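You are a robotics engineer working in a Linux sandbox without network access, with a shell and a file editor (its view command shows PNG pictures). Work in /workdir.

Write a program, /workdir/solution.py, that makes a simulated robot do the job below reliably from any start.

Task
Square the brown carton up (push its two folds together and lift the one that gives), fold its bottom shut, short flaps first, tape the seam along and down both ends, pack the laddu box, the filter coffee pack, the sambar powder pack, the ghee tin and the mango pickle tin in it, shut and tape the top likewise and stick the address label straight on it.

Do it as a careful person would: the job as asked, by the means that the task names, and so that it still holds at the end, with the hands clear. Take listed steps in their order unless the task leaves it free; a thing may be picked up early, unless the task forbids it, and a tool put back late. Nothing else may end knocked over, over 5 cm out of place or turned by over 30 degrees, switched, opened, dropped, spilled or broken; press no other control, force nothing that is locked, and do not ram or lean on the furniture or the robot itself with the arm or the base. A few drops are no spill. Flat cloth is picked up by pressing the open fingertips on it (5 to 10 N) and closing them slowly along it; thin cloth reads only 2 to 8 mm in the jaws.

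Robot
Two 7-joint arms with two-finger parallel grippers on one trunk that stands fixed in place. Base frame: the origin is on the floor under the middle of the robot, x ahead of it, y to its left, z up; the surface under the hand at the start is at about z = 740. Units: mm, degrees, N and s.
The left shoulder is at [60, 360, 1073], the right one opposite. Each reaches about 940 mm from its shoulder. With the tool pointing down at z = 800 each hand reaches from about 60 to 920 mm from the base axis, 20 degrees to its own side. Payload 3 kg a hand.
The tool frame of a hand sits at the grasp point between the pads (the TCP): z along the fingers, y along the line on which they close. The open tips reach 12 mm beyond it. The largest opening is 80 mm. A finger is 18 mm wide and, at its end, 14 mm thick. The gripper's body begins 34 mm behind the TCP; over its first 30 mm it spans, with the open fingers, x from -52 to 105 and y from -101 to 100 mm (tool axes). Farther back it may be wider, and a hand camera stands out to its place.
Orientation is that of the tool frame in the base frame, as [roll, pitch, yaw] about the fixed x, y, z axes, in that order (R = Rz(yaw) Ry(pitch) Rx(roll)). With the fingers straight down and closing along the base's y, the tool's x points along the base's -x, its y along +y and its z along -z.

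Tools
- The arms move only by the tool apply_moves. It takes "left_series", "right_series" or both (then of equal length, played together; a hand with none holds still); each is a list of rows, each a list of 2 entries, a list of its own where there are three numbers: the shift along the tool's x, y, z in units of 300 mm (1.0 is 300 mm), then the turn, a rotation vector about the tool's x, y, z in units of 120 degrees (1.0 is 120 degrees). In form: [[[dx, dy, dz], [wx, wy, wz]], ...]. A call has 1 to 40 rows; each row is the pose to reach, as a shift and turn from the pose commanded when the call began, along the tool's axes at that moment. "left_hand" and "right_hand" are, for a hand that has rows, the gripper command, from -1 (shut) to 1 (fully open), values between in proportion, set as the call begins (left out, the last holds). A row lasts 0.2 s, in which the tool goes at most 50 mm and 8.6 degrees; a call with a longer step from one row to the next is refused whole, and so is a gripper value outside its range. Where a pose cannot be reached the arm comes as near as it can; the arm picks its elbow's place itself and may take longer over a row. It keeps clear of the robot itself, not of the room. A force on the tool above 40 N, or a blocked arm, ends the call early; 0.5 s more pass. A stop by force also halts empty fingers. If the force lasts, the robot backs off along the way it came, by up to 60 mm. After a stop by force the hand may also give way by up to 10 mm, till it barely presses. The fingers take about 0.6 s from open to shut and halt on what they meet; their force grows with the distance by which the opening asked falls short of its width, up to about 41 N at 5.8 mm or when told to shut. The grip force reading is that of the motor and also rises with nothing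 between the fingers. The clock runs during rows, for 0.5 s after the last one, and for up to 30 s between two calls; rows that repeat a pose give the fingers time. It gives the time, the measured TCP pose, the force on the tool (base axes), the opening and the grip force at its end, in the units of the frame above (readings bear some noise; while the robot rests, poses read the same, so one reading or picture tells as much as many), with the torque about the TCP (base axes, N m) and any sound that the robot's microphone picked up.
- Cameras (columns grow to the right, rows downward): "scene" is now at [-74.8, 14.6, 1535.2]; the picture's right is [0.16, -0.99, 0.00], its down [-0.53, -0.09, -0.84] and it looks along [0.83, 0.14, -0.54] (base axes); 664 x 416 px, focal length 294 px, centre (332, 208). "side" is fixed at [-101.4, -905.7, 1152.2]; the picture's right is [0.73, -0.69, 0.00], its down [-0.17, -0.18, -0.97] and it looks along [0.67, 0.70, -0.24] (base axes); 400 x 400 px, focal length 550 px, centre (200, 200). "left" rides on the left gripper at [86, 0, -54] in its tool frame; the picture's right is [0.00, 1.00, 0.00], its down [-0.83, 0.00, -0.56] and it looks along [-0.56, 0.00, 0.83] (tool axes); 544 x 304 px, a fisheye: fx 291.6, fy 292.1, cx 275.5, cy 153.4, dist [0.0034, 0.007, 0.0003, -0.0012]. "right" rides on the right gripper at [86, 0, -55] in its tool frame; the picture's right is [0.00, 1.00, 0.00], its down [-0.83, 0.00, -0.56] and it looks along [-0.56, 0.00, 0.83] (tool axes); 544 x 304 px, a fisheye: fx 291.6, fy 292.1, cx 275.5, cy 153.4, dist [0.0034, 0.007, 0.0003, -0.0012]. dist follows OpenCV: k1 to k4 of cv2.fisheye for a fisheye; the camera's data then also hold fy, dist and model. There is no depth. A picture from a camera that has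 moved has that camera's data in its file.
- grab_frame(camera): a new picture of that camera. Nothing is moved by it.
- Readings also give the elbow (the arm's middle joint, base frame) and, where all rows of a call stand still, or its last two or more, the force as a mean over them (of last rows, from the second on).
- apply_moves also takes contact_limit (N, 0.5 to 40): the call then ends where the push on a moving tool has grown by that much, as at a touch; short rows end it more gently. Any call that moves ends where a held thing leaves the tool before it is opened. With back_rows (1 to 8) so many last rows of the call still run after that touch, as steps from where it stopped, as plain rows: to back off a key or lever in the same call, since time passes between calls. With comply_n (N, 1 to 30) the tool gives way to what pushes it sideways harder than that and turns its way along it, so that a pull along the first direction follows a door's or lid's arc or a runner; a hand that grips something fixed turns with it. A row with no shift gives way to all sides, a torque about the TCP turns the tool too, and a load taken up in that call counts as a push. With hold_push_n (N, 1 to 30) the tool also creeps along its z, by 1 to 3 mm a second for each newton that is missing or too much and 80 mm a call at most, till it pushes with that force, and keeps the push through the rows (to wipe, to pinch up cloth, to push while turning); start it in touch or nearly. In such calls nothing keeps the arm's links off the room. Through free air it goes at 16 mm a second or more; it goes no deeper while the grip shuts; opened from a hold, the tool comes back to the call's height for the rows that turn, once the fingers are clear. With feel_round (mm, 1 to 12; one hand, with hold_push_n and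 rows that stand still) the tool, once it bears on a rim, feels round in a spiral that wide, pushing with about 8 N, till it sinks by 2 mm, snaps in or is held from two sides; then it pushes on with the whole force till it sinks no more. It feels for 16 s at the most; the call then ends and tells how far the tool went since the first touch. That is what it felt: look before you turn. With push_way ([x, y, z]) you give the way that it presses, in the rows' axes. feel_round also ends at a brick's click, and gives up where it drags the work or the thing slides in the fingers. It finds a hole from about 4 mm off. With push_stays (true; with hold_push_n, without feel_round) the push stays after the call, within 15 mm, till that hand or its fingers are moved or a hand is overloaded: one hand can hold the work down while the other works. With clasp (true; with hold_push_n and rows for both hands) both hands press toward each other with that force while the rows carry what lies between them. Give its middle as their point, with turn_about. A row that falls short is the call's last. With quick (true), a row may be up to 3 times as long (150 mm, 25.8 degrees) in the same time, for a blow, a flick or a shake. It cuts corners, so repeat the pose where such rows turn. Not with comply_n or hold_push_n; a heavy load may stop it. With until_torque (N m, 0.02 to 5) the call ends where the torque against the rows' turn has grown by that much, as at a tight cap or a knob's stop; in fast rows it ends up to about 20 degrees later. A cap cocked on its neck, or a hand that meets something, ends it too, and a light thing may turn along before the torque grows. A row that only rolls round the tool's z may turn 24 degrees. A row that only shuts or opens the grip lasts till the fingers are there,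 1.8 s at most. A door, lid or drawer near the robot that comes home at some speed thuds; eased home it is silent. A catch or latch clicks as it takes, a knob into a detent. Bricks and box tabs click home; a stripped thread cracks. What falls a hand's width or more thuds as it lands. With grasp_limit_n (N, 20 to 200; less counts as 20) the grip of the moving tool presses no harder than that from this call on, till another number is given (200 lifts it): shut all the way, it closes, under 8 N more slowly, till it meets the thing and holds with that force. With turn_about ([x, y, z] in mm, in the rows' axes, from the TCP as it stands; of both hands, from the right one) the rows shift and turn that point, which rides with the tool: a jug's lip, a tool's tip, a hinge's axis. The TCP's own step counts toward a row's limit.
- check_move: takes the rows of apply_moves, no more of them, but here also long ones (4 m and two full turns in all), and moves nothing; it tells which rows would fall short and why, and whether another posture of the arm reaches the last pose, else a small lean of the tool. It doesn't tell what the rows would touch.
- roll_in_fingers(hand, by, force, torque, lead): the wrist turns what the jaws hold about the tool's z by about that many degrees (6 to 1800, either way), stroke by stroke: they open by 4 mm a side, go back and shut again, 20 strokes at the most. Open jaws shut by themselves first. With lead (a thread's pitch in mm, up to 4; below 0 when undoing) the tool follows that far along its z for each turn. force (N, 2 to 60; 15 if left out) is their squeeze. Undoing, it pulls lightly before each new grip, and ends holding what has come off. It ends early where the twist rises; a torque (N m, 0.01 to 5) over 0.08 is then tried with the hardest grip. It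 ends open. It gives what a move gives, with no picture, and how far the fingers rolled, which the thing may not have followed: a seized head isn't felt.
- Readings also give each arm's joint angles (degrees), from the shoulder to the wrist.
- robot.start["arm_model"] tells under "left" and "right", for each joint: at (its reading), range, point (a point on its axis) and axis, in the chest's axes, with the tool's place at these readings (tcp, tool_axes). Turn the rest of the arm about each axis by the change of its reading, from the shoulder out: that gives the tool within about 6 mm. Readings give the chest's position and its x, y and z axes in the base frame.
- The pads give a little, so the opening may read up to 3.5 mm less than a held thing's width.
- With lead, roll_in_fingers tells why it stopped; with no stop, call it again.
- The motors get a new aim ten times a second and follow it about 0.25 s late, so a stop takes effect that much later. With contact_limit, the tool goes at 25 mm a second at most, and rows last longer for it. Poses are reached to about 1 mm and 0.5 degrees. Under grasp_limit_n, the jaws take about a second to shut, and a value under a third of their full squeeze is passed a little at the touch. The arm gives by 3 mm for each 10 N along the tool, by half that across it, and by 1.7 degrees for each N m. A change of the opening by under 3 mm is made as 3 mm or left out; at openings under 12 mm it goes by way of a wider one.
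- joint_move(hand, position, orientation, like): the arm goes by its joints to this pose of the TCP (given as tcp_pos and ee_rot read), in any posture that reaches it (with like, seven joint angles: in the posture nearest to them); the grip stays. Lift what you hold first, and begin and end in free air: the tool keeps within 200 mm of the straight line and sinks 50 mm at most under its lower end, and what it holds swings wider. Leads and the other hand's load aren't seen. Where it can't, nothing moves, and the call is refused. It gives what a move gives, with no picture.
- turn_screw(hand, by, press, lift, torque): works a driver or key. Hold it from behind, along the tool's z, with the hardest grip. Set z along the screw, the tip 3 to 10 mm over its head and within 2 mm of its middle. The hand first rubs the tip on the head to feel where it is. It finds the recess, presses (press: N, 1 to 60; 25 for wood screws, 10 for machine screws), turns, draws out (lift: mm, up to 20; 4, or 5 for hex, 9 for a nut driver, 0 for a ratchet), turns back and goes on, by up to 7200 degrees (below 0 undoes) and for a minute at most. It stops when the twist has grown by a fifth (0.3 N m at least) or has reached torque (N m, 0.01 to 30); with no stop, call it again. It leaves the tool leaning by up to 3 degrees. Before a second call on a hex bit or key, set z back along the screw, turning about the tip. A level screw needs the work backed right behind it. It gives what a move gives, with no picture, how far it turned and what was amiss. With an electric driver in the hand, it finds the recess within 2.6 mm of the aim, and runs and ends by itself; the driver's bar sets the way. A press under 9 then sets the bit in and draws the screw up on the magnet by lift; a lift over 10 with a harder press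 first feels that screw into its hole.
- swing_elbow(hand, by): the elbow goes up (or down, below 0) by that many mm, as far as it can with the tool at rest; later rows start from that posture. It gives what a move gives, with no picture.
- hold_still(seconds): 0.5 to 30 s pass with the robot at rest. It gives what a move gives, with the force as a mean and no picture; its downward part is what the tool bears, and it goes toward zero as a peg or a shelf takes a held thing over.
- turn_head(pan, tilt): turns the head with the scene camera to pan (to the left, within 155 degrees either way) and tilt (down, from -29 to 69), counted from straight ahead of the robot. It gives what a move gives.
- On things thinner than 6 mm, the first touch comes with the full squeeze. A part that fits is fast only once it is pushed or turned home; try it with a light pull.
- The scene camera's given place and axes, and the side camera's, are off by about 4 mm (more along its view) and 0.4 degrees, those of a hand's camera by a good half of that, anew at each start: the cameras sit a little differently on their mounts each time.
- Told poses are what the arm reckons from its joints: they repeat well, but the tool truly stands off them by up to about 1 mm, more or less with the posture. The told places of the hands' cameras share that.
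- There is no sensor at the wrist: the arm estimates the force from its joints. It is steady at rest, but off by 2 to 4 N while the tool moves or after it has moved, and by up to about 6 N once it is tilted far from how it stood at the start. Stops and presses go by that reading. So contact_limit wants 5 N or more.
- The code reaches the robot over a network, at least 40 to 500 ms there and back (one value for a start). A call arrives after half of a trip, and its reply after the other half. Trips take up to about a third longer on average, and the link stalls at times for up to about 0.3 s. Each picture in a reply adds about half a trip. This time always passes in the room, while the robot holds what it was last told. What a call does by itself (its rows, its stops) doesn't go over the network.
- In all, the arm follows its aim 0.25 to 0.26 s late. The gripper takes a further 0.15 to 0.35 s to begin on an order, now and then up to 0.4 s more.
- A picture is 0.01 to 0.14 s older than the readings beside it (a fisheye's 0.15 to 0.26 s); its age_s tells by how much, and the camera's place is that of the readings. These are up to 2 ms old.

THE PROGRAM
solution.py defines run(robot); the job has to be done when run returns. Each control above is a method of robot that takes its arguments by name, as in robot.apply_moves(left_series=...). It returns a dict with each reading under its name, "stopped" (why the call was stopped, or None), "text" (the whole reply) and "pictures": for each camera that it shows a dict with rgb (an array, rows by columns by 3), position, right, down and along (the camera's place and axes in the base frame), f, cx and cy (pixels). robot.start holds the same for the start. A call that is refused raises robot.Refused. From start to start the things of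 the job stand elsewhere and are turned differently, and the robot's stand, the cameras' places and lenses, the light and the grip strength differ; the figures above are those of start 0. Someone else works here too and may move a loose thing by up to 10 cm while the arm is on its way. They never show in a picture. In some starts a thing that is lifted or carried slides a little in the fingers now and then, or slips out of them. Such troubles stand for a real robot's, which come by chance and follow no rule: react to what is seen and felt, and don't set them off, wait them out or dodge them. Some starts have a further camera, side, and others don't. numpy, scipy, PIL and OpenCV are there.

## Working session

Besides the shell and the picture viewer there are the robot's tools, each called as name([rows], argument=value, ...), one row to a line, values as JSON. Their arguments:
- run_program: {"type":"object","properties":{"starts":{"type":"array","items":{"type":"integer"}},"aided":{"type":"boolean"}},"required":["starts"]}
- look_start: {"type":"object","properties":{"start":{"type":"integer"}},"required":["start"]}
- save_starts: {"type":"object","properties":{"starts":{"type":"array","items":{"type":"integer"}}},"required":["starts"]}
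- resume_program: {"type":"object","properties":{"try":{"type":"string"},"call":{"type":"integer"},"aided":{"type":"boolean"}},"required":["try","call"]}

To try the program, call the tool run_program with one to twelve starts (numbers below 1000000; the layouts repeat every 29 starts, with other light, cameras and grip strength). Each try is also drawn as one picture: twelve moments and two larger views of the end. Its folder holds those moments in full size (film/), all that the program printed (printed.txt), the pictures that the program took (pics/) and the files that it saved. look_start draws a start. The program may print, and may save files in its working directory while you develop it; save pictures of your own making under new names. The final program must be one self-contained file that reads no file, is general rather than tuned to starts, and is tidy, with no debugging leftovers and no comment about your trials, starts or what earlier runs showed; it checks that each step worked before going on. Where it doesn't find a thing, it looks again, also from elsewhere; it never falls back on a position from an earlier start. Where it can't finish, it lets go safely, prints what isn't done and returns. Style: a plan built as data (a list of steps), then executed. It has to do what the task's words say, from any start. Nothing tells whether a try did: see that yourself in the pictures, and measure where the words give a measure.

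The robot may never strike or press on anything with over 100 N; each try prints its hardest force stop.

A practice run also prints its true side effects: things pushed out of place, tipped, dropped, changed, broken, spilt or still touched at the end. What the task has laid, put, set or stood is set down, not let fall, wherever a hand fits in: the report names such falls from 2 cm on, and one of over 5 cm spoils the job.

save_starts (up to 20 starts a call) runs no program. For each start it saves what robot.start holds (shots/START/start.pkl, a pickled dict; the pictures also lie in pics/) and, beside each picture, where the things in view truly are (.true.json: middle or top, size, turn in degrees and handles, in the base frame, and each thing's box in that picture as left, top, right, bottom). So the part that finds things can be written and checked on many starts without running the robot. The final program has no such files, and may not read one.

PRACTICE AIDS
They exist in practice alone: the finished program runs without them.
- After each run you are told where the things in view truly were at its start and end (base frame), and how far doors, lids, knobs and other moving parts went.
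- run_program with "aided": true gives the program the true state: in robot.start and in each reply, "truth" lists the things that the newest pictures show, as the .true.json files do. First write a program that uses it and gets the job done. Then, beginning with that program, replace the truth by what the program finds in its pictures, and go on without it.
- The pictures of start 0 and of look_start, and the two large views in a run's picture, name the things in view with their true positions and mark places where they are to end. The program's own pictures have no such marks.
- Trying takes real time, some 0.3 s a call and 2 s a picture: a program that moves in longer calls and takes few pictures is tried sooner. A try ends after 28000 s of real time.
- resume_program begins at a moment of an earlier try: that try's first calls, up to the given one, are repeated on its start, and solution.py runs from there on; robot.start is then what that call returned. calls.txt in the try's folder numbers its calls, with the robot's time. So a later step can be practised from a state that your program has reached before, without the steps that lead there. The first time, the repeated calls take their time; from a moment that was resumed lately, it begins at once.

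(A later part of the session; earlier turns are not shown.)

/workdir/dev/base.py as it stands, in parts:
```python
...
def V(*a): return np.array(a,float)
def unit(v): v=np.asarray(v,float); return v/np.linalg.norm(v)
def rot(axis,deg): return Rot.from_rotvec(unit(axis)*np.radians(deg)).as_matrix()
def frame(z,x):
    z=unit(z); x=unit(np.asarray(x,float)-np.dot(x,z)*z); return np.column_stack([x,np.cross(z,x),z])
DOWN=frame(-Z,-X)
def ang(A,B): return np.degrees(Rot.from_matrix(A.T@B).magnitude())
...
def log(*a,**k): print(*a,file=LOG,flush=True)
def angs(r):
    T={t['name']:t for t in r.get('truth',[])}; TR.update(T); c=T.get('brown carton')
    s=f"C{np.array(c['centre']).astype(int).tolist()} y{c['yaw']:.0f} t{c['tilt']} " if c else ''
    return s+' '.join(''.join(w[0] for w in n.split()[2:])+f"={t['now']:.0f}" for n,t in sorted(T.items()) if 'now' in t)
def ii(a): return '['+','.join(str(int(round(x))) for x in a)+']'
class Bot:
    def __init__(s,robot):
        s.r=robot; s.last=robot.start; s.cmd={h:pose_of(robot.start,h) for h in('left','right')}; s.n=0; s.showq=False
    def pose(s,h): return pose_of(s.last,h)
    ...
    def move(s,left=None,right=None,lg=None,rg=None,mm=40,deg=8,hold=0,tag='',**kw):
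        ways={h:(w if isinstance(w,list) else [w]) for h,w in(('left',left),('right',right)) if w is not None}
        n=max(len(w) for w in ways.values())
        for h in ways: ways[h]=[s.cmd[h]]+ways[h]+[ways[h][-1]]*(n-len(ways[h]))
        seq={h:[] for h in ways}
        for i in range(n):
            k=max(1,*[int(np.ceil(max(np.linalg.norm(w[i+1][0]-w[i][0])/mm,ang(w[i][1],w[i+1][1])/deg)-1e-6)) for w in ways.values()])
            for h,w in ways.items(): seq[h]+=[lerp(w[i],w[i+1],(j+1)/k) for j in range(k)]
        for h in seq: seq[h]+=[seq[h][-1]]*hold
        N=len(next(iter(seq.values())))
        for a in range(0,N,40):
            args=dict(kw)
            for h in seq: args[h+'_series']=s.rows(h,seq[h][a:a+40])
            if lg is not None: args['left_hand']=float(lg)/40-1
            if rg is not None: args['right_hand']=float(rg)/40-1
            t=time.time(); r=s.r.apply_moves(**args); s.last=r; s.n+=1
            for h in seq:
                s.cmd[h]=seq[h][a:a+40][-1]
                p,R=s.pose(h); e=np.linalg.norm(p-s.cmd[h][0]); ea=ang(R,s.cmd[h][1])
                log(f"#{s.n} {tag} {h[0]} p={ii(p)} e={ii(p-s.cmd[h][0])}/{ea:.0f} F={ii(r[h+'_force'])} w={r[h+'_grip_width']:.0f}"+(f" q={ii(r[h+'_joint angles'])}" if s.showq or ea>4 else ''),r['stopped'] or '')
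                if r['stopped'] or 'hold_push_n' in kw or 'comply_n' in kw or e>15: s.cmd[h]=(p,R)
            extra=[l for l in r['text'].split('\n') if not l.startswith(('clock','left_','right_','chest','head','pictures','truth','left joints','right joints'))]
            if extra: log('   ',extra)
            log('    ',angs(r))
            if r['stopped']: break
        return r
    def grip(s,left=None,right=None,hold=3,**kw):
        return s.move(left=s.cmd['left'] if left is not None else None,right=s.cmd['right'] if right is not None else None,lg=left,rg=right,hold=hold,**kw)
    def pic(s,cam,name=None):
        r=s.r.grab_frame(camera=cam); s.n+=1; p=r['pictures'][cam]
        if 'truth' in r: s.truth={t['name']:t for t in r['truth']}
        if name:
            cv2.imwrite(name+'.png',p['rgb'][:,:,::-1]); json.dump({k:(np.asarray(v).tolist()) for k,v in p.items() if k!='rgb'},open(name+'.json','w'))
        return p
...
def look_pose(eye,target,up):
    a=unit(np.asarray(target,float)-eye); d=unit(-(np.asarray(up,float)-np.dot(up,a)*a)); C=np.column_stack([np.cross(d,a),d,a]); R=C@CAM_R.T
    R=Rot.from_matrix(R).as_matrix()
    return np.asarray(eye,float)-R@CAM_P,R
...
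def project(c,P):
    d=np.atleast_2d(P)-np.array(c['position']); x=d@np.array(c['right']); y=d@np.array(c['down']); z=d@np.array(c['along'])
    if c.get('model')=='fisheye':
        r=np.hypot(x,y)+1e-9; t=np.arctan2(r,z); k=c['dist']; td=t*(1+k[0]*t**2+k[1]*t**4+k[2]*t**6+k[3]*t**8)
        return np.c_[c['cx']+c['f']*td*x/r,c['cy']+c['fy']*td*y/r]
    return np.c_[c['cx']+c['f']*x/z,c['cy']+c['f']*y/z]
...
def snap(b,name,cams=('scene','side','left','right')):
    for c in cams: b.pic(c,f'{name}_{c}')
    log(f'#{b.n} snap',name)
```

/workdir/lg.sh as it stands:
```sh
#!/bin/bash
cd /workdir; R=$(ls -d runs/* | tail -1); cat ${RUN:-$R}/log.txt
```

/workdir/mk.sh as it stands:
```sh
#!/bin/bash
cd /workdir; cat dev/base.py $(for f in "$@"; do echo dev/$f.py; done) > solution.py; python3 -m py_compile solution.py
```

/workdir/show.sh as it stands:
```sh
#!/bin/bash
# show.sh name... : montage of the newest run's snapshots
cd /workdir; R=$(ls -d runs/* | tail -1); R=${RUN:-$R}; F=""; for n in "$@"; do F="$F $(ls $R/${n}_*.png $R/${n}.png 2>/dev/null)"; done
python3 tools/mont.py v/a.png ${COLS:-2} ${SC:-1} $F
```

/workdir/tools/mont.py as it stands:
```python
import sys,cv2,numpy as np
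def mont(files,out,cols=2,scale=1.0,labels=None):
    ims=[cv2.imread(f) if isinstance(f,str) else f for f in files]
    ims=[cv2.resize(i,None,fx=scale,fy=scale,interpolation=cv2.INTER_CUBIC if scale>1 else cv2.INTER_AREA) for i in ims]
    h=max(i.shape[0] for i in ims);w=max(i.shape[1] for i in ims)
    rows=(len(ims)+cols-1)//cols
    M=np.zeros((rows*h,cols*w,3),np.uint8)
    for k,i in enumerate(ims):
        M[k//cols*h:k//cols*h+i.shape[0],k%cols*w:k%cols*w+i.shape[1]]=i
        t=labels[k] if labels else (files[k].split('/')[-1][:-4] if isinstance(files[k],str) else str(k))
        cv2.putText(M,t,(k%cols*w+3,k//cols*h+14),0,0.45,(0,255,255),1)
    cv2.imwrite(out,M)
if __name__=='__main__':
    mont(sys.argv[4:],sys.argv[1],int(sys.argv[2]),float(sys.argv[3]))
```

```bash
cd /workdir; python3 - <<'EOF'
s=open('dev/base.py').read()
a=s.index("            for h in seq:\n                s.cmd[h]=seq"); b=s.index("            if r['stopped']: break")
s=s[:a]+"""            line=f"#{s.n} {tag}"
            for h in seq:
                s.cmd[h]=seq[h][a:a+40][-1]
                p,R=s.pose(h); e=np.linalg.norm(p-s.cmd[h][0]); ea=ang(R,s.cmd[h][1])
                line+=f" {h[0].upper()}{ii(p)}"+(f" e{ii(p-s.cmd[h][0])}/{ea:.0f}" if e>2 or ea>1.5 else '')+(f" F{ii(r[h+'_force'])}" if np.linalg.norm(r[h+'_force'])>3 else '')+(f" w{r[h+'_grip_width']:.1f}" if (lg,rg)[h=='right'] is not None else '')+(f" q{ii(r[h+'_joint angles'])}" if s.showq or ea>4 else '')
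                if r['stopped'] or 'hold_push_n' in kw or 'comply_n' in kw: s.cmd[h]=(p,R)
            log(line,'|',angs(r),r['stopped'] or '')
            extra=[l for l in r['text'].split('\\n') if not l.startswith(('clock','left_','right_','chest','head','pictures','truth','left joints','right joints','stops so'))]
            if extra: log('   ',extra)
            if 'out of reach' in r['text'] and s.strict: snap(s,'fail'); raise SystemError('reach')
"""+s[b:]
s=s.replace("s.showq=False","s.showq=False; s.strict=True")
s=s.replace("for n,t in sorted(T.items()) if 'now' in t)","for n,t in sorted(T.items()) if 'now' in t and abs(t['now'])>.9 and 'back wall' not in n and not('right wall' in n and 'brown carton left wall' in T))")
open('dev/base.py','w').write(s)
EOF
cat > dev/e3.py <<'EOF'
def tipose(x,y,z,side,tilt):
    R=rot(X,-side*tilt)@frame(-Z,Y*side)
    return V(x,y,z)-R@V(-9,0,0),R
def run(robot):
    b=Bot(robot); b.pic('scene')
    x=715; yl=45; yr=-325
    def both(th,sq,B,lift=0):
        t=np.radians(th); d=np.sqrt(220**2+150**2+2*220*150*np.cos(t)); a=np.arcsin(150*np.sin(t)/d); c=t-a
        k=max(0,1-th/40); 
        a2=a+c*k; c2=c-c*k
        tl=np.clip(th-50,0,50)*.6; trr=np.clip(th-70,0,50)*.4
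        return tipose(x,B+220*np.cos(a2)-sq,753+220*np.sin(a2),1,tl),tipose(x,B-150*np.cos(c2)+sq,753+150*np.sin(c2),-1,trr)
    L,R=both(0,-12,-175)
    b.move(left=(L[0]+100*Z,L[1]),right=(R[0]+100*Z,R[1]),lg=50,rg=50)
    b.move(left=L,right=R,mm=30)
    L,R=both(0,14,-175); b.move(left=L,right=R,mm=5)
    for th,sq in ((4,14),(8,12),(12,9),(16,6),(22,3),(30,1),(40,0),(50,0),(60,0),(70,0),(80,0),(90,0)):
        L,R=both(th,sq,-175); b.move(left=L,right=R,mm=5)
    snap(b,'a')
    for th in (100,110):
        L,R=both(th,0,-175); b.move(left=L,right=R,mm=5)
    snap(b,'b')
    for th in (100,90,80,70,60,50,40,30):
        L,R=both(th,0,-175); b.move(left=L,right=R,mm=5)
    snap(b,'c')
EOF
./mk.sh e3
```

```text
(no output)
```

run_program(starts=[19], aided=true)

```text
start 19: the program ran to its end; ended at 41 s after 38 calls; force stops 1, the hardest at 40 N; side effects: parcel back is still touched; picture: runs/009_start19/film.png
truly, at the start (base frame, mm): brown carton middle [715.0, -65.0, 742.0], turned -90.0 degrees; laddu box middle [630.0, 240.0, 757.0], turned 2.0 degrees; brown carton inside top [670.0, -65.0, 818.0], turned -90.0 degrees; filter coffee pack middle [630.0, 130.0, 758.0], turned 2.0 degrees; sambar powder pack middle [775.0, 240.0, 755.0], turned 2.0 degrees; ghee tin middle [755.0, 135.0, 760.0], turned -90.0 degrees; mango pickle tin middle [850.0, 135.0, 760.0], turned -90.0 degrees; address label middle [920.0, -310.0, 815.0], turned -90.0 degrees; brown carton back bottom flap middle [626.0, -215.0, 751.0], turned to 0.0 degrees (shut 90.0, open 0.0); brown carton right bottom flap middle [630.0, -250.0, 744.0], turned to -0.0 degrees (shut 90.0, open 0.0); brown carton back wall middle [715.0, -215.0, 751.0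], turned to 178.0 degrees (shut 90.0, open 0.0); brown carton right wall middle [715.0, -251.0, 744.0], turned to 2.0 degrees (shut 90.0, open 0.0); brown carton back top flap middle [804.0, -215.0, 751.0], turned to 0.0 degrees (shut 90.0, open 0.0); brown carton front bottom flap middle [626.0, -65.0, 742.0], turned to 0.0 degrees (shut 90.0, open 0.0); brown carton left bottom flap middle [630.0, -30.0, 748.0], turned to 0.0 degrees (shut 90.0, open 0.0); red tape gun middle [744.0, -496.0, 769.0], turned 10.0 degrees
truly, at the end (base frame, mm): brown carton middle [715.0, -64.0, 742.0], turned -90.0 degrees; laddu box middle [630.0, 240.0, 757.0], turned 2.0 degrees; brown carton inside top [670.0, -64.0, 818.0], turned -90.0 degrees; filter coffee pack middle [630.0, 130.0, 758.0], turned 2.0 degrees; sambar powder pack middle [775.0, 240.0, 755.0], turned 2.0 degrees; ghee tin middle [755.0, 135.0, 760.0], turned -90.0 degrees; mango pickle tin middle [850.0, 135.0, 760.0], turned -90.0 degrees; address label middle [920.0, -310.0, 815.0], turned -90.0 degrees; brown carton left wall middle [715.0, -14.0, 788.0], turned to 34.7 degrees (shut 90.0, open 0.0); brown carton right wall middle [715.0, -236.0, 785.0], turned to 34.7 degrees (shut 90.0, open 0.0); brown carton left top flap middle [800.0, -14.0, 788.0], turned to 0.1 degrees (shut 90.0, open 0.0); brown carton left bottom flap middle [630.0, -14.0, 788.0], turned to 0.1 degrees (shut 90.0, open 0.0); brown carton right top flap middle [800.0, -236.0, 785.0], turned to 0.0 degrees (shut 90.0, open 0.0); brown carton right bottom flap middle [630.0, -236.0, 785.0], turned to 0.0 degrees (shut 90.0, open 0.0); brown carton back wall middle [715.0, -187.0, 831.0], turned to 145.3 degrees (shut 90.0,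 open 0.0); brown carton front top flap middle [804.0, -64.0, 742.0], turned to 0.0 degrees (shut 90.0, open 0.0)
truly, parts that move: brown carton back bottom flap turns from 90 (shut) to 0 (open) degrees: 0 at the start, 0 to 0 on the way, 0 at the end; brown carton right bottom flap turns from 90 (shut) to 0 (open) degrees: -0 at the start, -0 to -0 on the way, 0 at the end; brown carton back wall turns from 90 (shut) to 0 (open) degrees: 178 at the start, 65 to 178 on the way, 145.3 at the end; brown carton right wall turns from 90 (shut) to 0 (open) degrees: 2 at the start, 2 to 115 on the way, 34.7 at the end; brown carton back top flap turns from 90 (shut) to 0 (open) degrees: 0 at the start, 0 to 0 on the way, 0 at the end; brown carton front bottom flap turns from 90 (shut) to 0 (open) degrees: 0 at the start, 0 to 0 on the way, 0 at the end; brown carton left bottom flap turns from 90 (shut) to 0 (open) degrees: 0 at the start, 0 to 0.1 on the way, 0.1 at the end; brown carton left wall turns from 90 (shut) to 0 (open) degrees: 2 at the start, 2 to 115 on the way, 34.7 at the end
```

```bash
cd /workdir; ./lg.sh; COLS=3 SC=0.9 ./show.sh a_side b_side c_side a_scene b_scene c_scene
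```

```text
#2  L[715,67,852] w50.1 R[715,-345,853] w50.1 | C[715, -65, 742] y-90 t0 lw=2 
#3  L[714,66,752] R[714,-345,753] F[-1,-2,2] | C[715, -65, 742] y-90 t0 lw=2 stopped in row 4 (right hand): the force on the tool passed its limit at 40 N (the readings are from after the stop); the commanded pose is now the measured one
    ['stopped in row 4 (right hand): the force on the tool passed its limit at 40 N (the readings are from after the stop); the commanded pose is now the measured one']
#4  L[719,54,752] e[4,14,-1]/1 F[0,24,4] R[715,-333,753] e[0,-13,0]/0 F[-1,-25,0] | C[717, -64, 742] y-90 t0 lw=2 
#5  L[718,53,766] e[3,14,-2]/1 F[-1,26,1] R[716,-334,754] e[1,-14,0]/0 F[-1,-28,0] | C[717, -65, 748] y-90 t3 lw=5 
#6  L[718,52,778] e[3,12,-2]/1 F[2,22,2] R[715,-334,755] e[0,-12,0]/0 F[0,-22,0] | C[717, -65, 754] y-90 t7 lw=9 
#7  L[717,51,790] e[2,9,-1]/1 F[0,19,2] R[715,-334,759] e[0,-9,0]/0 F[-1,-17,0] | C[716, -66, 760] y-90 t10 lw=14 
#8  L[717,49,799] e[2,6,0]/1 F[-1,12,2] R[715,-334,763] e[0,-6,0]/0 F[0,-11,-2] | C[716, -67, 764] y-90 t12 lw=18 
#9  L[716,47,808] e[1,3,-1]/0 F[0,8,1] R[716,-333,772] e[0,-3,0]/0 F[0,-7,-2] | C[716, -68, 769] y-90 t14 lw=24 
#10  L[716,48,815] e[1,4,-1]/0 F[1,8,-1] R[715,-332,788] e[0,-3,0]/0 F[-1,-7,-1] | C[715, -68, 777] y-90 t14 lw=26 
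#11  L[715,47,814] F[0,5,0] R[715,-324,813] e[0,-2,-1]/0 F[-1,-6,-2] | C[715, -68, 775] y-90 t14 lw=37 
#12  L[716,43,827] e[1,2,-1]/0 F[1,6,0] R[715,-315,828] F[-1,-5,-2] | C[715, -71, 780] y-90 t18 lw=49 
#13  L[715,36,840] F[-2,3,0] R[715,-305,841] F[0,-4,-2] | C[715, -75, 786] y-90 t24 lw=62 
#14  L[716,30,852] R[715,-295,855] F[0,-4,-2] | C[715, -79, 792] y-90 t27 lw=72 
#15  L[715,23,864] F[-2,3,2] R[715,-282,866] F[-3,-4,1] | C[715, -83, 798] y-90 t31 lw=83 
#16  L[716,15,874] R[715,-269,876] F[-1,-4,-1] | C[715, -88, 804] y-90 t35 lw=94 
#20 snap a
#21  L[716,9,882] R[715,-252,886] | C[715, -92, 809] y-90 t37 lw=104 
#22  L[716,2,890] R[715,-235,892] F[-2,-3,-1] | C[715, -95, 812] y-90 t40 lw=115 
#26 snap b
#27  L[716,9,882] R[715,-253,885] | C[715, -92, 808] y-90 t37 lw=104 
#28  L[716,16,874] R[715,-268,876] | C[715, -88, 804] y-90 t35 lw=94 
#29  L[716,23,864] R[715,-283,866] | C[715, -83, 798] y-90 t31 lw=83 
#30  L[715,29,853] R[715,-295,856] | C[714, -80, 792] y-90 t27 lw=73 
#31  L[715,36,841] R[715,-305,842] | C[714, -75, 785] y-90 t23 lw=62 
#32  L[716,42,829] F[0,3,3] R[715,-314,829] F[-1,-4,3] | C[714, -72, 777] y-90 t19 lw=52 
#33  L[716,46,815] R[716,-322,814] | C[715, -69, 770] y-90 t15 lw=41 
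#34  L[716,45,816] R[715,-331,788] | C[715, -64, 742] y-90 t0 lw=35 
#38 snap c
```

View /workdir/v/a.png

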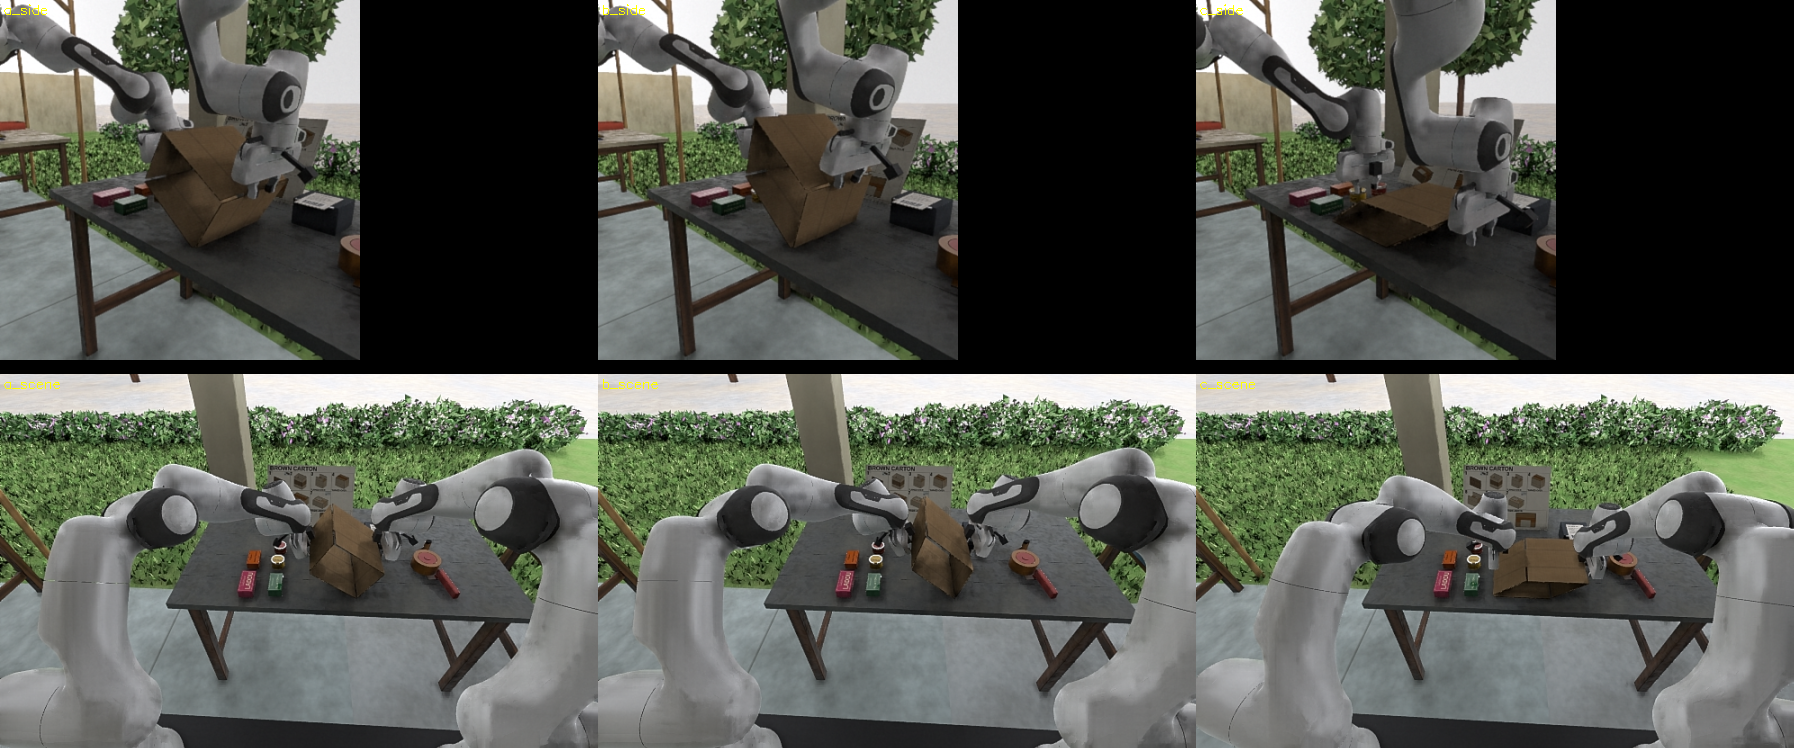

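```bash
cd /workdir; cat > tools/ortho.py <<'EOF'
import os; os.chdir('/workdir/v'); exec(open('/workdir/dev/base.py').read()); os.chdir('/workdir')
import sys; sys.path.insert(0,'/workdir/tools')
from mont import mont
def load(f):
    c=json.load(open(f+'.json')); c['rgb']=cv2.imread(f+'.png')[:,:,::-1]; return c
def ortho(c,o,u,v,ru,rv,s=3,grid=20):
    a=np.arange(ru[0],ru[1],1/s); b=np.arange(rv[1],rv[0],-1/s); A,B=np.meshgrid(a,b)
    uv=project(c,o+A.reshape(-1,1)*u+B.reshape(-1,1)*v).astype(np.float32).reshape(*A.shape,2)
    im=cv2.remap(np.ascontiguousarray(c['rgb'][:,:,::-1]),uv[...,0],uv[...,1],cv2.INTER_CUBIC)
    im=np.clip(255*(im/255.)**.7,0,255).astype(np.uint8)
    if grid:
        ov=im.copy()
        for x in range(int(np.ceil(ru[0]/grid))*grid,int(ru[1]),grid): p=int((x-ru[0])*s); cv2.line(ov,(p,0),(p,9999),(255,255,0),1); cv2.putText(im,str(x),(p+1,im.shape[0]-4),0,.35,(0,255,255),1)
        for y in range(int(np.ceil(rv[0]/grid))*grid,int(rv[1]),grid): p=int((rv[1]-y)*s); cv2.line(ov,(0,p),(9999,p),(255,255,0),1); cv2.putText(im,str(y),(1,p-2),0,.35,(0,255,255),1)
        im=cv2.addWeighted(im,.8,ov,.2,0)
    return im
EOF
python3 - <<'EOF'
exec(open('/workdir/tools/ortho.py').read())
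u=rot(Z,10)@X; v=rot(Z,10)@Y; o=V(655,-530,0)
ims=[]
for f,z in (('gun_top2',794),('gun_top3',794),('gun_top2',784),('gun_top3',742)):
    ims.append(ortho(load('runs/004_start19/'+f),o+z*Z,u,v,(-80,270),(-60,100),2.6))
mont(ims,'v/a.png',2)
EOF
```

```text
(no output)
```

View /workdir/v/a.png

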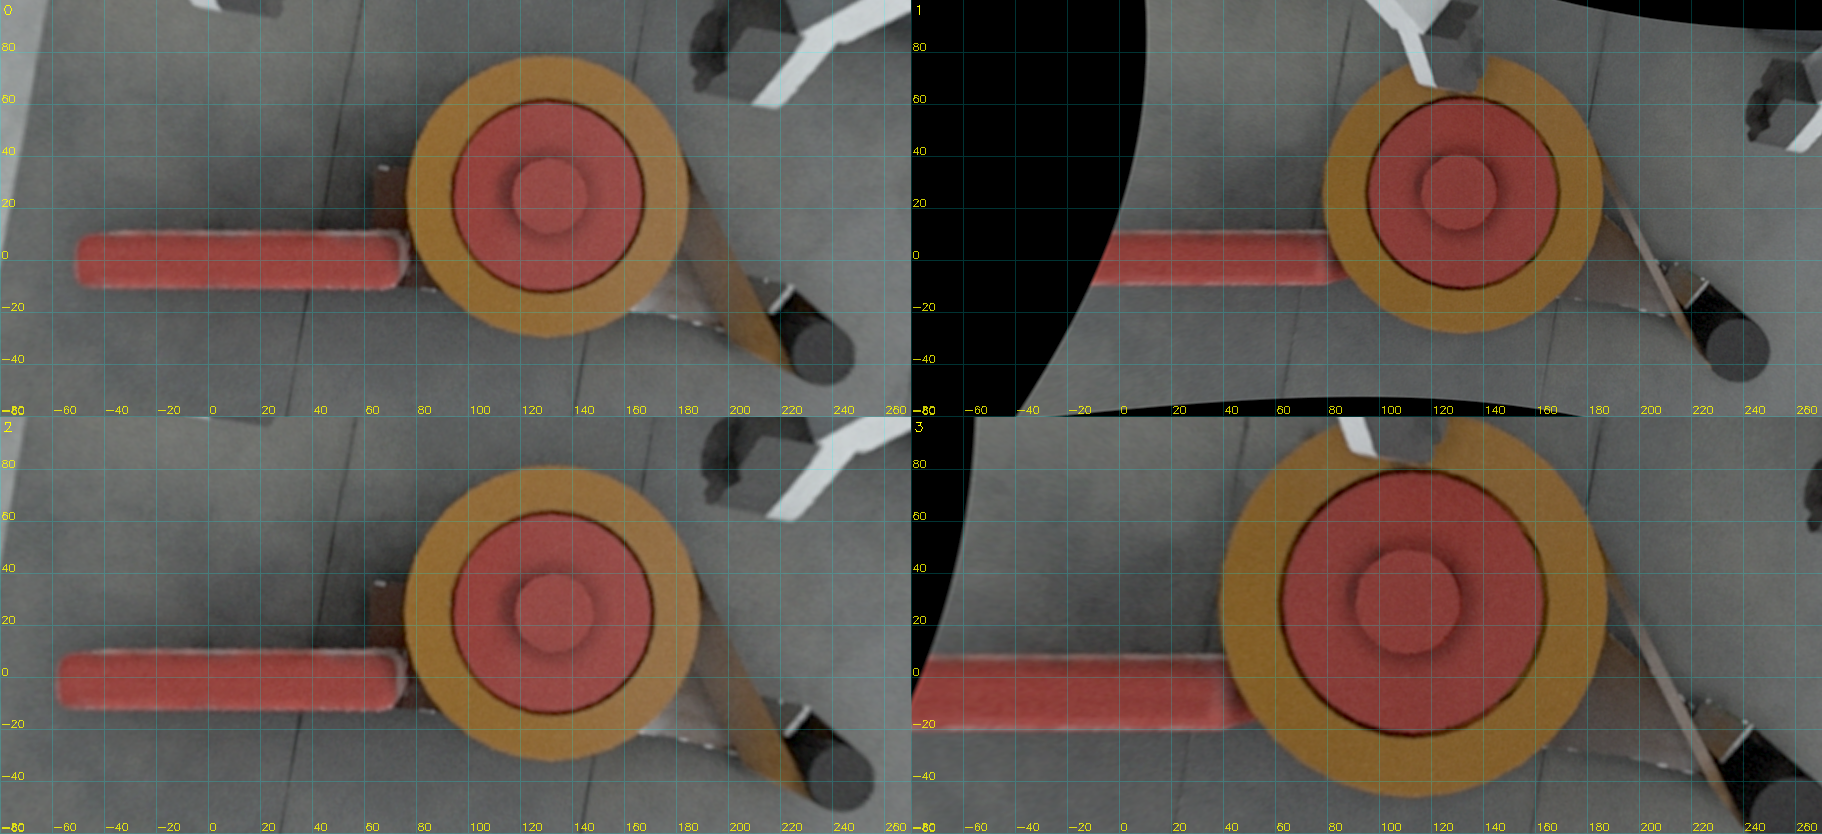

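```bash
cd /workdir; cat > dev/e4.py <<'EOF'
GU=58
ROLLER=V(-(237-GU),-35,0)   # tool frame
def gun(c,nose,pitch):
    """tool pose with roller centre at c; nose = horizontal direction, pitch = handle raised"""
    n=unit(nose); u=n*np.cos(np.radians(pitch))-Z*np.sin(np.radians(pitch)); R=frame(np.cross(Z,n),-u)
    return c-R@ROLLER,R
def gt(b):
    t=[t for t in b.last['truth'] if 'gun' in t['name']]
    if t: p,R=b.pose('right'); log('   gun',t[0]['centre'],t[0]['yaw'],t[0]['tilt'],'in tool',R.T@(np.array(t[0]['centre'])-p),R.T@(np.array(t[0]['handles'][0])-p))
def run(robot):
    b=Bot(robot); b.showq=True
    u=rot(Z,10)@X; P=V(655,-530,769)+GU*u; R=frame(-Z,-u)
    b.move(right=(P+100*Z,R),rg=50,left=(V(600,300,1000),DOWN),lg=0); b.pic('right')
    b.move(right=(P,R),mm=20); b.grip(right=0); b.pic('right','g0'); gt(b)
    b.move(right=(P+30*Z,R),mm=10); gt(b)
    b.move(right=(P+200*Z,R),mm=20); gt(b)
    b.move(right=gun(V(800,-250,860),X,30),deg=5); gt(b)
    b.move(right=gun(V(800,-250,800),X,45),deg=5); gt(b)
    b.move(left=look_pose(V(700,0,900),V(760,-250,800),-Z)); snap(b,'a',('left','right','side'))
    gt(b)
    b.move(left=[(V(700,-40,860),DOWN),(V(700,-40,775),DOWN)])
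    b.move(left=(V(700,-40,758),DOWN),mm=3)
    for z in (775,770,766,763,760,757):
        b.move(right=gun(V(800,-250,z),X,45),mm=5); gt(b)
    for x in (790,760,720,680):
        b.move(right=gun(V(x,-250,757),X,45),mm=10); gt(b)
    snap(b,'b',('scene','right','side'))
    for z in (770,790,820):
        b.move(right=gun(V(680,-250,z),X,45),mm=5); gt(b)
    snap(b,'c',('scene','right','side'))
EOF
./mk.sh e4
```

```text
(no output)
```

run_program(starts=[19], aided=true)

```text
start 19: the program ran to its end; ended at 41 s after 34 calls; force stops 0; side effects: parcel left is still touched; parcel gun is still touched; picture: runs/010_start19/film.png
truly, at the start (base frame, mm): brown carton middle [715.0, -65.0, 742.0], turned -90.0 degrees; laddu box middle [630.0, 240.0, 757.0], turned 2.0 degrees; brown carton inside top [670.0, -65.0, 818.0], turned -90.0 degrees; filter coffee pack middle [630.0, 130.0, 758.0], turned 2.0 degrees; sambar powder pack middle [775.0, 240.0, 755.0], turned 2.0 degrees; ghee tin middle [755.0, 135.0, 760.0], turned -90.0 degrees; mango pickle tin middle [850.0, 135.0, 760.0], turned -90.0 degrees; address label middle [920.0, -310.0, 815.0], turned -90.0 degrees; brown carton back bottom flap middle [626.0, -215.0, 751.0], turned to 0.0 degrees (shut 90.0, open 0.0); brown carton right bottom flap middle [630.0, -250.0, 744.0], turned to -0.0 degrees (shut 90.0, open 0.0); brown carton back wall middle [715.0, -215.0, 751.0], turned to 178.0 degrees (shut 90.0, open 0.0); brown carton right wall middle [715.0, -251.0, 744.0], turned to 2.0 degrees (shut 90.0, open 0.0); brown carton back top flap middle [804.0, -215.0, 751.0], turned to 0.0 degrees (shut 90.0, open 0.0); brown carton front bottom flap middle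 [626.0, -65.0, 742.0], turned to 0.0 degrees (shut 90.0, open 0.0); brown carton left bottom flap middle [630.0, -30.0, 748.0], turned to 0.0 degrees (shut 90.0, open 0.0); red tape gun middle [744.0, -496.0, 769.0], turned 10.0 degrees
truly, at the end (base frame, mm): laddu box middle [630.0, 240.0, 757.0], turned 2.0 degrees; brown carton inside top [671.0, -66.0, 818.0], turned -90.0 degrees; filter coffee pack middle [630.0, 130.0, 758.0], turned 2.0 degrees; sambar powder pack middle [775.0, 240.0, 755.0], turned 2.0 degrees; ghee tin middle [755.0, 135.0, 760.0], turned -90.0 degrees; address label middle [920.0, -310.0, 815.0], turned -90.0 degrees; brown carton left wall middle [716.0, -31.0, 748.0], turned to 2.0 degrees (shut 90.0, open 0.0); red tape gun middle [615.0, -250.0, 959.0], turned 0.0 degrees; brown carton left bottom flap middle [631.0, -31.0, 748.0], turned to 0.0 degrees (shut 90.0, open 0.0); brown carton front bottom flap middle [627.0, -66.0, 742.0], turned to 0.0 degrees (shut 90.0, open 0.0); brown carton left top flap middle [801.0, -31.0, 748.0], turned to 0.0 degrees (shut 90.0, open 0.0); brown carton front top flap middle [805.0, -66.0, 742.0], turned to 0.0 degrees (shut 90.0, open 0.0); brown carton back wall middle [716.0, -216.0, 751.0], turned to 178.0 degrees (shut 90.0, open 0.0); brown carton back bottom flap middle [627.0, -216.0, 751.0], turned to 0.0 degrees (shut 90.0, open 0.0); brown carton back top flap middle [804.0, -216.0, 751.0], turned to 0.5 degrees (shut 90.0, open 0.0); brown carton right wall middle [715.0, -251.0, 744.0], turned to 2.0 degrees (shut 90.0, open 0.0)
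truly, parts that move: brown carton back bottom flap turns from 90 (shut) to 0 (open) degrees: 0 at the start, 0 to 0 on the way, 0 at the end; brown carton right bottom flap turns from 90 (shut) to 0 (open) degrees: -0 at the start, -0 to -0 on the way, -0 at the end; brown carton back wall turns from 90 (shut) to 0 (open) degrees: 178 at the start, 178 to 178 on the way, 178 at the end; brown carton right wall turns from 90 (shut) to 0 (open) degrees: 2 at the start, 2 to 2 on the way, 2 at the end; brown carton back top flap turns from 90 (shut) to 0 (open) degrees: 0 at the start, 0 to 0.5 on the way, 0.5 at the end; brown carton front bottom flap turns from 90 (shut) to 0 (open) degrees: 0 at the start, 0 to 0 on the way, 0 at the end; brown carton left bottom flap turns from 90 (shut) to 0 (open) degrees: 0 at the start, 0 to 0 on the way, 0 at the end; brown carton right top flap turns from 90 (shut) to 0 (open) degrees: -0 at the start, -0 to -0 on the way, -0 at the end
```

```bash
cd /workdir; ./lg.sh; COLS=3 SC=1 ./show.sh a b c
```

```text
#1  L[600,300,1000] w0.0 q[3,4,3,124,0,52,6] R[713,-520,869] w50.1 q[-11,36,-3,98,2,46,-25] | C[715, -65, 742] y-90 t0 rw=2 
#3  R[713,-520,770] q[-12,46,-2,96,3,38,-25] | C[715, -65, 742] y-90 t0 rw=2 
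#4  R[713,-520,769] w22.0 q[-12,46,-2,96,2,37,-25] | C[715, -65, 742] y-90 t0 rw=2 
   gun [744.0, -496.0, 769.0] 10.0 0 in tool [-34.8  17.8   0. ] [58.6  0.6  0.2]
#6  R[712,-520,799] F[-1,-1,-4] q[-12,43,-2,97,2,40,-25] | C[715, -65, 742] y-90 t0 rw=2 
   gun [744.0, -496.0, 799.0] 10.0 0 in tool [-35.2  18.    0.1] [59.4  0.1  0.5]
#7  R[712,-519,968] F[-1,0,-4] q[-11,27,-3,96,1,57,-24] | C[715, -65, 742] y-90 t0 rw=2 
   gun [743.0, -496.0, 968.0] 10.0 0 in tool [-34.3  17.6  -0.1] [59.   0.4  0.1]
#8  R[663,-251,979] F[-4,3,-6] q[-27,36,20,106,75,88,-19] | C[715, -65, 742] y-90 t0 rw=2 
   gun [702.0, -251.0, 977.0] 0.0 90 in tool [-34.9  17.5  -0.3] [59.  -0.1 -0.4]
#9  R[699,-250,951] F[-4,3,-6] q[-24,44,19,97,74,88,-3] | C[715, -65, 742] y-90 t0 rw=2 
   gun [735.0, -250.0, 939.0] 0.0 90 in tool [-34.4  17.   -0.4] [59.   0.3 -0.4]
#10  L[724,-98,903] q[10,52,30,80,6,29,-57] | C[715, -65, 742] y-90 t0 lw=2 
#13 snap a
   gun [735.0, -250.0, 939.0] 0.0 90 in tool [-34.7  17.1  -0.1] [58.6 -0.  -0.3]
#14  L[700,-40,776] q[35,60,-4,68,5,51,30] | lw=2 
#15  L[701,-40,763] e[1,0,5]/0 F[-2,-1,8] q[35,62,-4,68,5,50,30] | lw=2 
#16  R[698,-250,927] F[-3,4,-5] q[-24,47,18,96,73,87,-4] | lw=2 
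   gun [735.0, -251.0, 914.0] 0.0 90 in tool [-35.   17.2  -0.8] [58.3  0.1 -1. ]
#17  R[698,-250,922] F[-4,2,-6] q[-24,47,18,96,73,87,-4] | lw=2 
   gun [735.0, -251.0, 910.0] 0.0 90 in tool [-34.6  17.7  -0.8] [59.4 -0.1 -1. ]
#18  R[698,-249,918] F[-4,4,-6] q[-24,48,18,95,73,87,-5] | lw=2 
   gun [735.0, -250.0, 905.0] 0.0 90 in tool [-35.   17.2  -0.6] [58.3  0.1 -0.8]
#19  R[698,-250,914] F[-4,4,-6] q[-24,48,18,95,73,87,-5] | lw=2 
   gun [735.0, -251.0, 902.0] 0.0 90 in tool [-34.8  17.6  -1.1] [58.5  0.5 -0.3]
#20  R[698,-250,912] F[-4,5,-5] q[-24,48,18,95,73,87,-5] | lw=2 
   gun [735.0, -251.0, 900.0] 0.0 90 in tool [-34.5  17.8  -1. ] [59.6  0.4 -0.2]
#21  R[698,-250,910] e[0,0,2]/1 F[-4,5,0] q[-24,49,18,95,73,87,-6] | lw=2 
   gun [735.0, -250.0, 899.0] 0.0 90 in tool [-34.6  17.6  -0.1] [59.   0.7 -0.3]
#22  R[689,-250,910] F[-2,4,-1] q[-24,47,18,97,73,87,-7] | lw=2 
   gun [726.0, -251.0, 899.0] 0.0 90 in tool [-34.6  17.8  -0.8] [59.1 -0.  -1. ]
#23  R[658,-250,910] F[-2,4,0] q[-26,44,18,104,73,87,-11] | lw=2 
   gun [696.0, -251.0, 899.0] 0.0 90 in tool [-34.6  18.   -0.6] [59.1  0.4 -0.8]
#24  R[618,-250,910] F[-3,4,1] q[-27,39,18,113,74,87,-15] | lw=2 
   gun [656.0, -250.0, 899.0] 0.0 90 in tool [-34.5  18.1  -0.3] [58.6 -0.1 -0.5]
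#25  R[578,-250,910] F[-2,4,2] q[-28,34,18,120,74,87,-18] | lw=2 
   gun [615.0, -250.0, 899.0] 0.0 90 in tool [-33.8  17.6   0.1] [58.6  0.  -0.1]
#28 snap b
#29  R[578,-250,921] F[-3,4,-7] q[-29,33,18,121,74,88,-16] | lw=2 
   gun [615.0, -251.0, 909.0] 0.0 90 in tool [-34.7  17.8  -0.7] [59.3 -0.2  0.1]
#30  R[578,-250,942] F[-5,3,-8] q[-29,30,19,122,75,88,-14] | lw=2 
   gun [615.0, -251.0, 930.0] 0.0 90 in tool [-34.2  17.9  -0.6] [59.1  0.7  0.2]
#31  R[578,-250,971] F[-4,4,-7] q[-30,26,19,124,76,90,-12] | lw=2 
   gun [615.0, -250.0, 959.0] 0.0 90 in tool [-34.7  17.8   0.1] [59.3 -0.  -0.1]
#34 snap c
```

View /workdir/v/a.png

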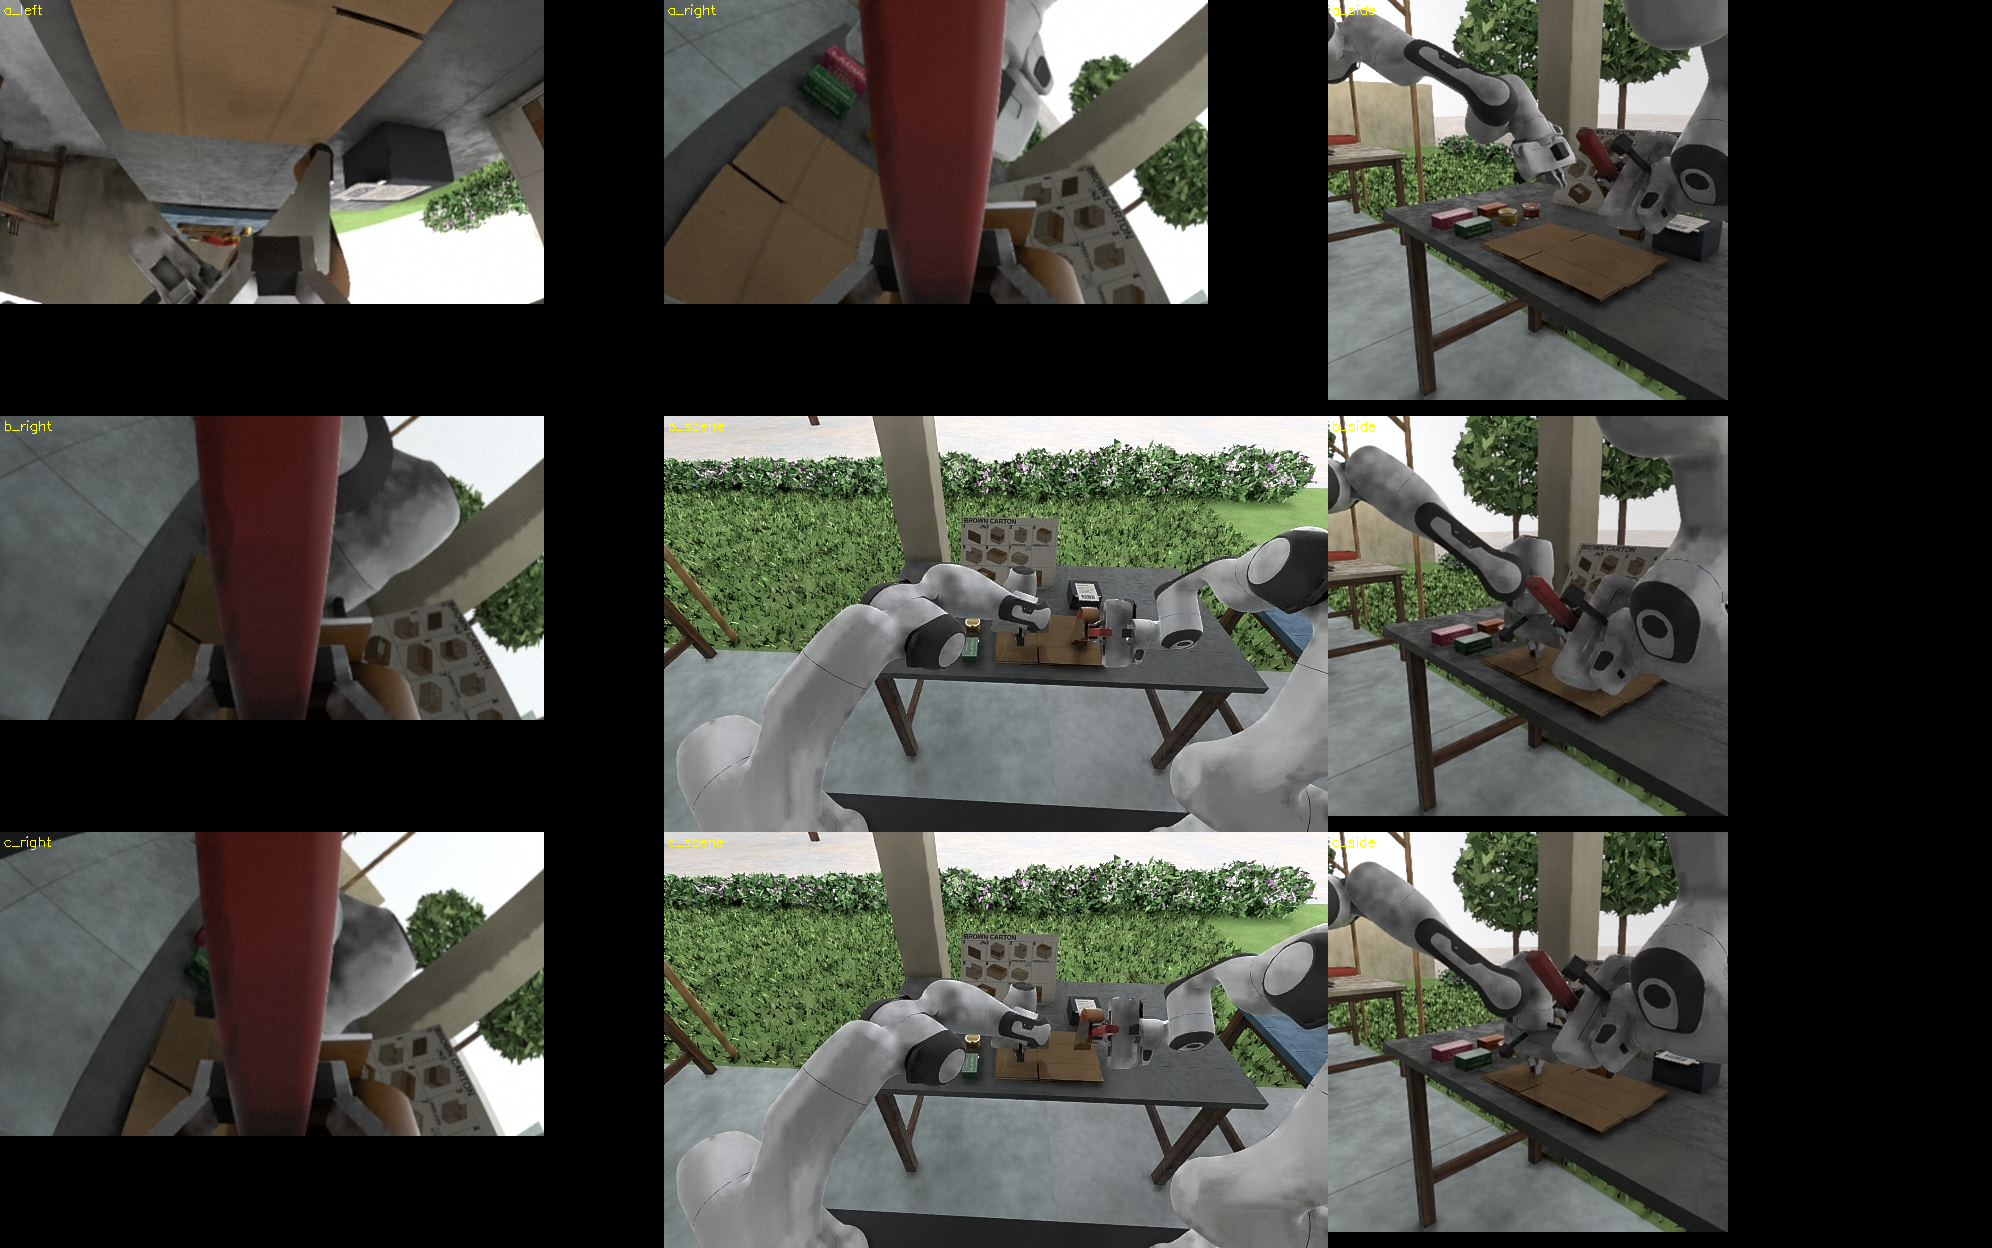

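```bash
cd /workdir; python3 - <<'EOF'
s=open('dev/e4.py').read()
s=s[:s.index('def run')]+'''def run(robot):
    b=Bot(robot); b.pic('scene')
    b.move(right=gun(V(680,-250,860),X,45),mm=10); gt(b)
    b.move(right=gun(V(680,-400,900),X,45),mm=10); gt(b)
    b.move(left=(V(700,-40,860),DOWN))
    b.move(left=look_pose(V(700,-100,950),V(740,-250,750),-Z)); snap(b,'a',('left','scene'))
    b.move(right=gun(V(680,-300,900),X,45),mm=20)
    b.move(left=look_pose(V(680,-130,900),V(680,-300,900),-Z)); snap(b,'b',('left',))
    b.move(right=gun(V(680,-300,900),rot(Z,30)@X,10),left=look_pose(V(740,-150,900),V(680,-300,900),-Z)); snap(b,'c',('left',))
'''
open('dev/e5.py','w').write(s)
EOF
./mk.sh e5
```

```text
(no output)
```

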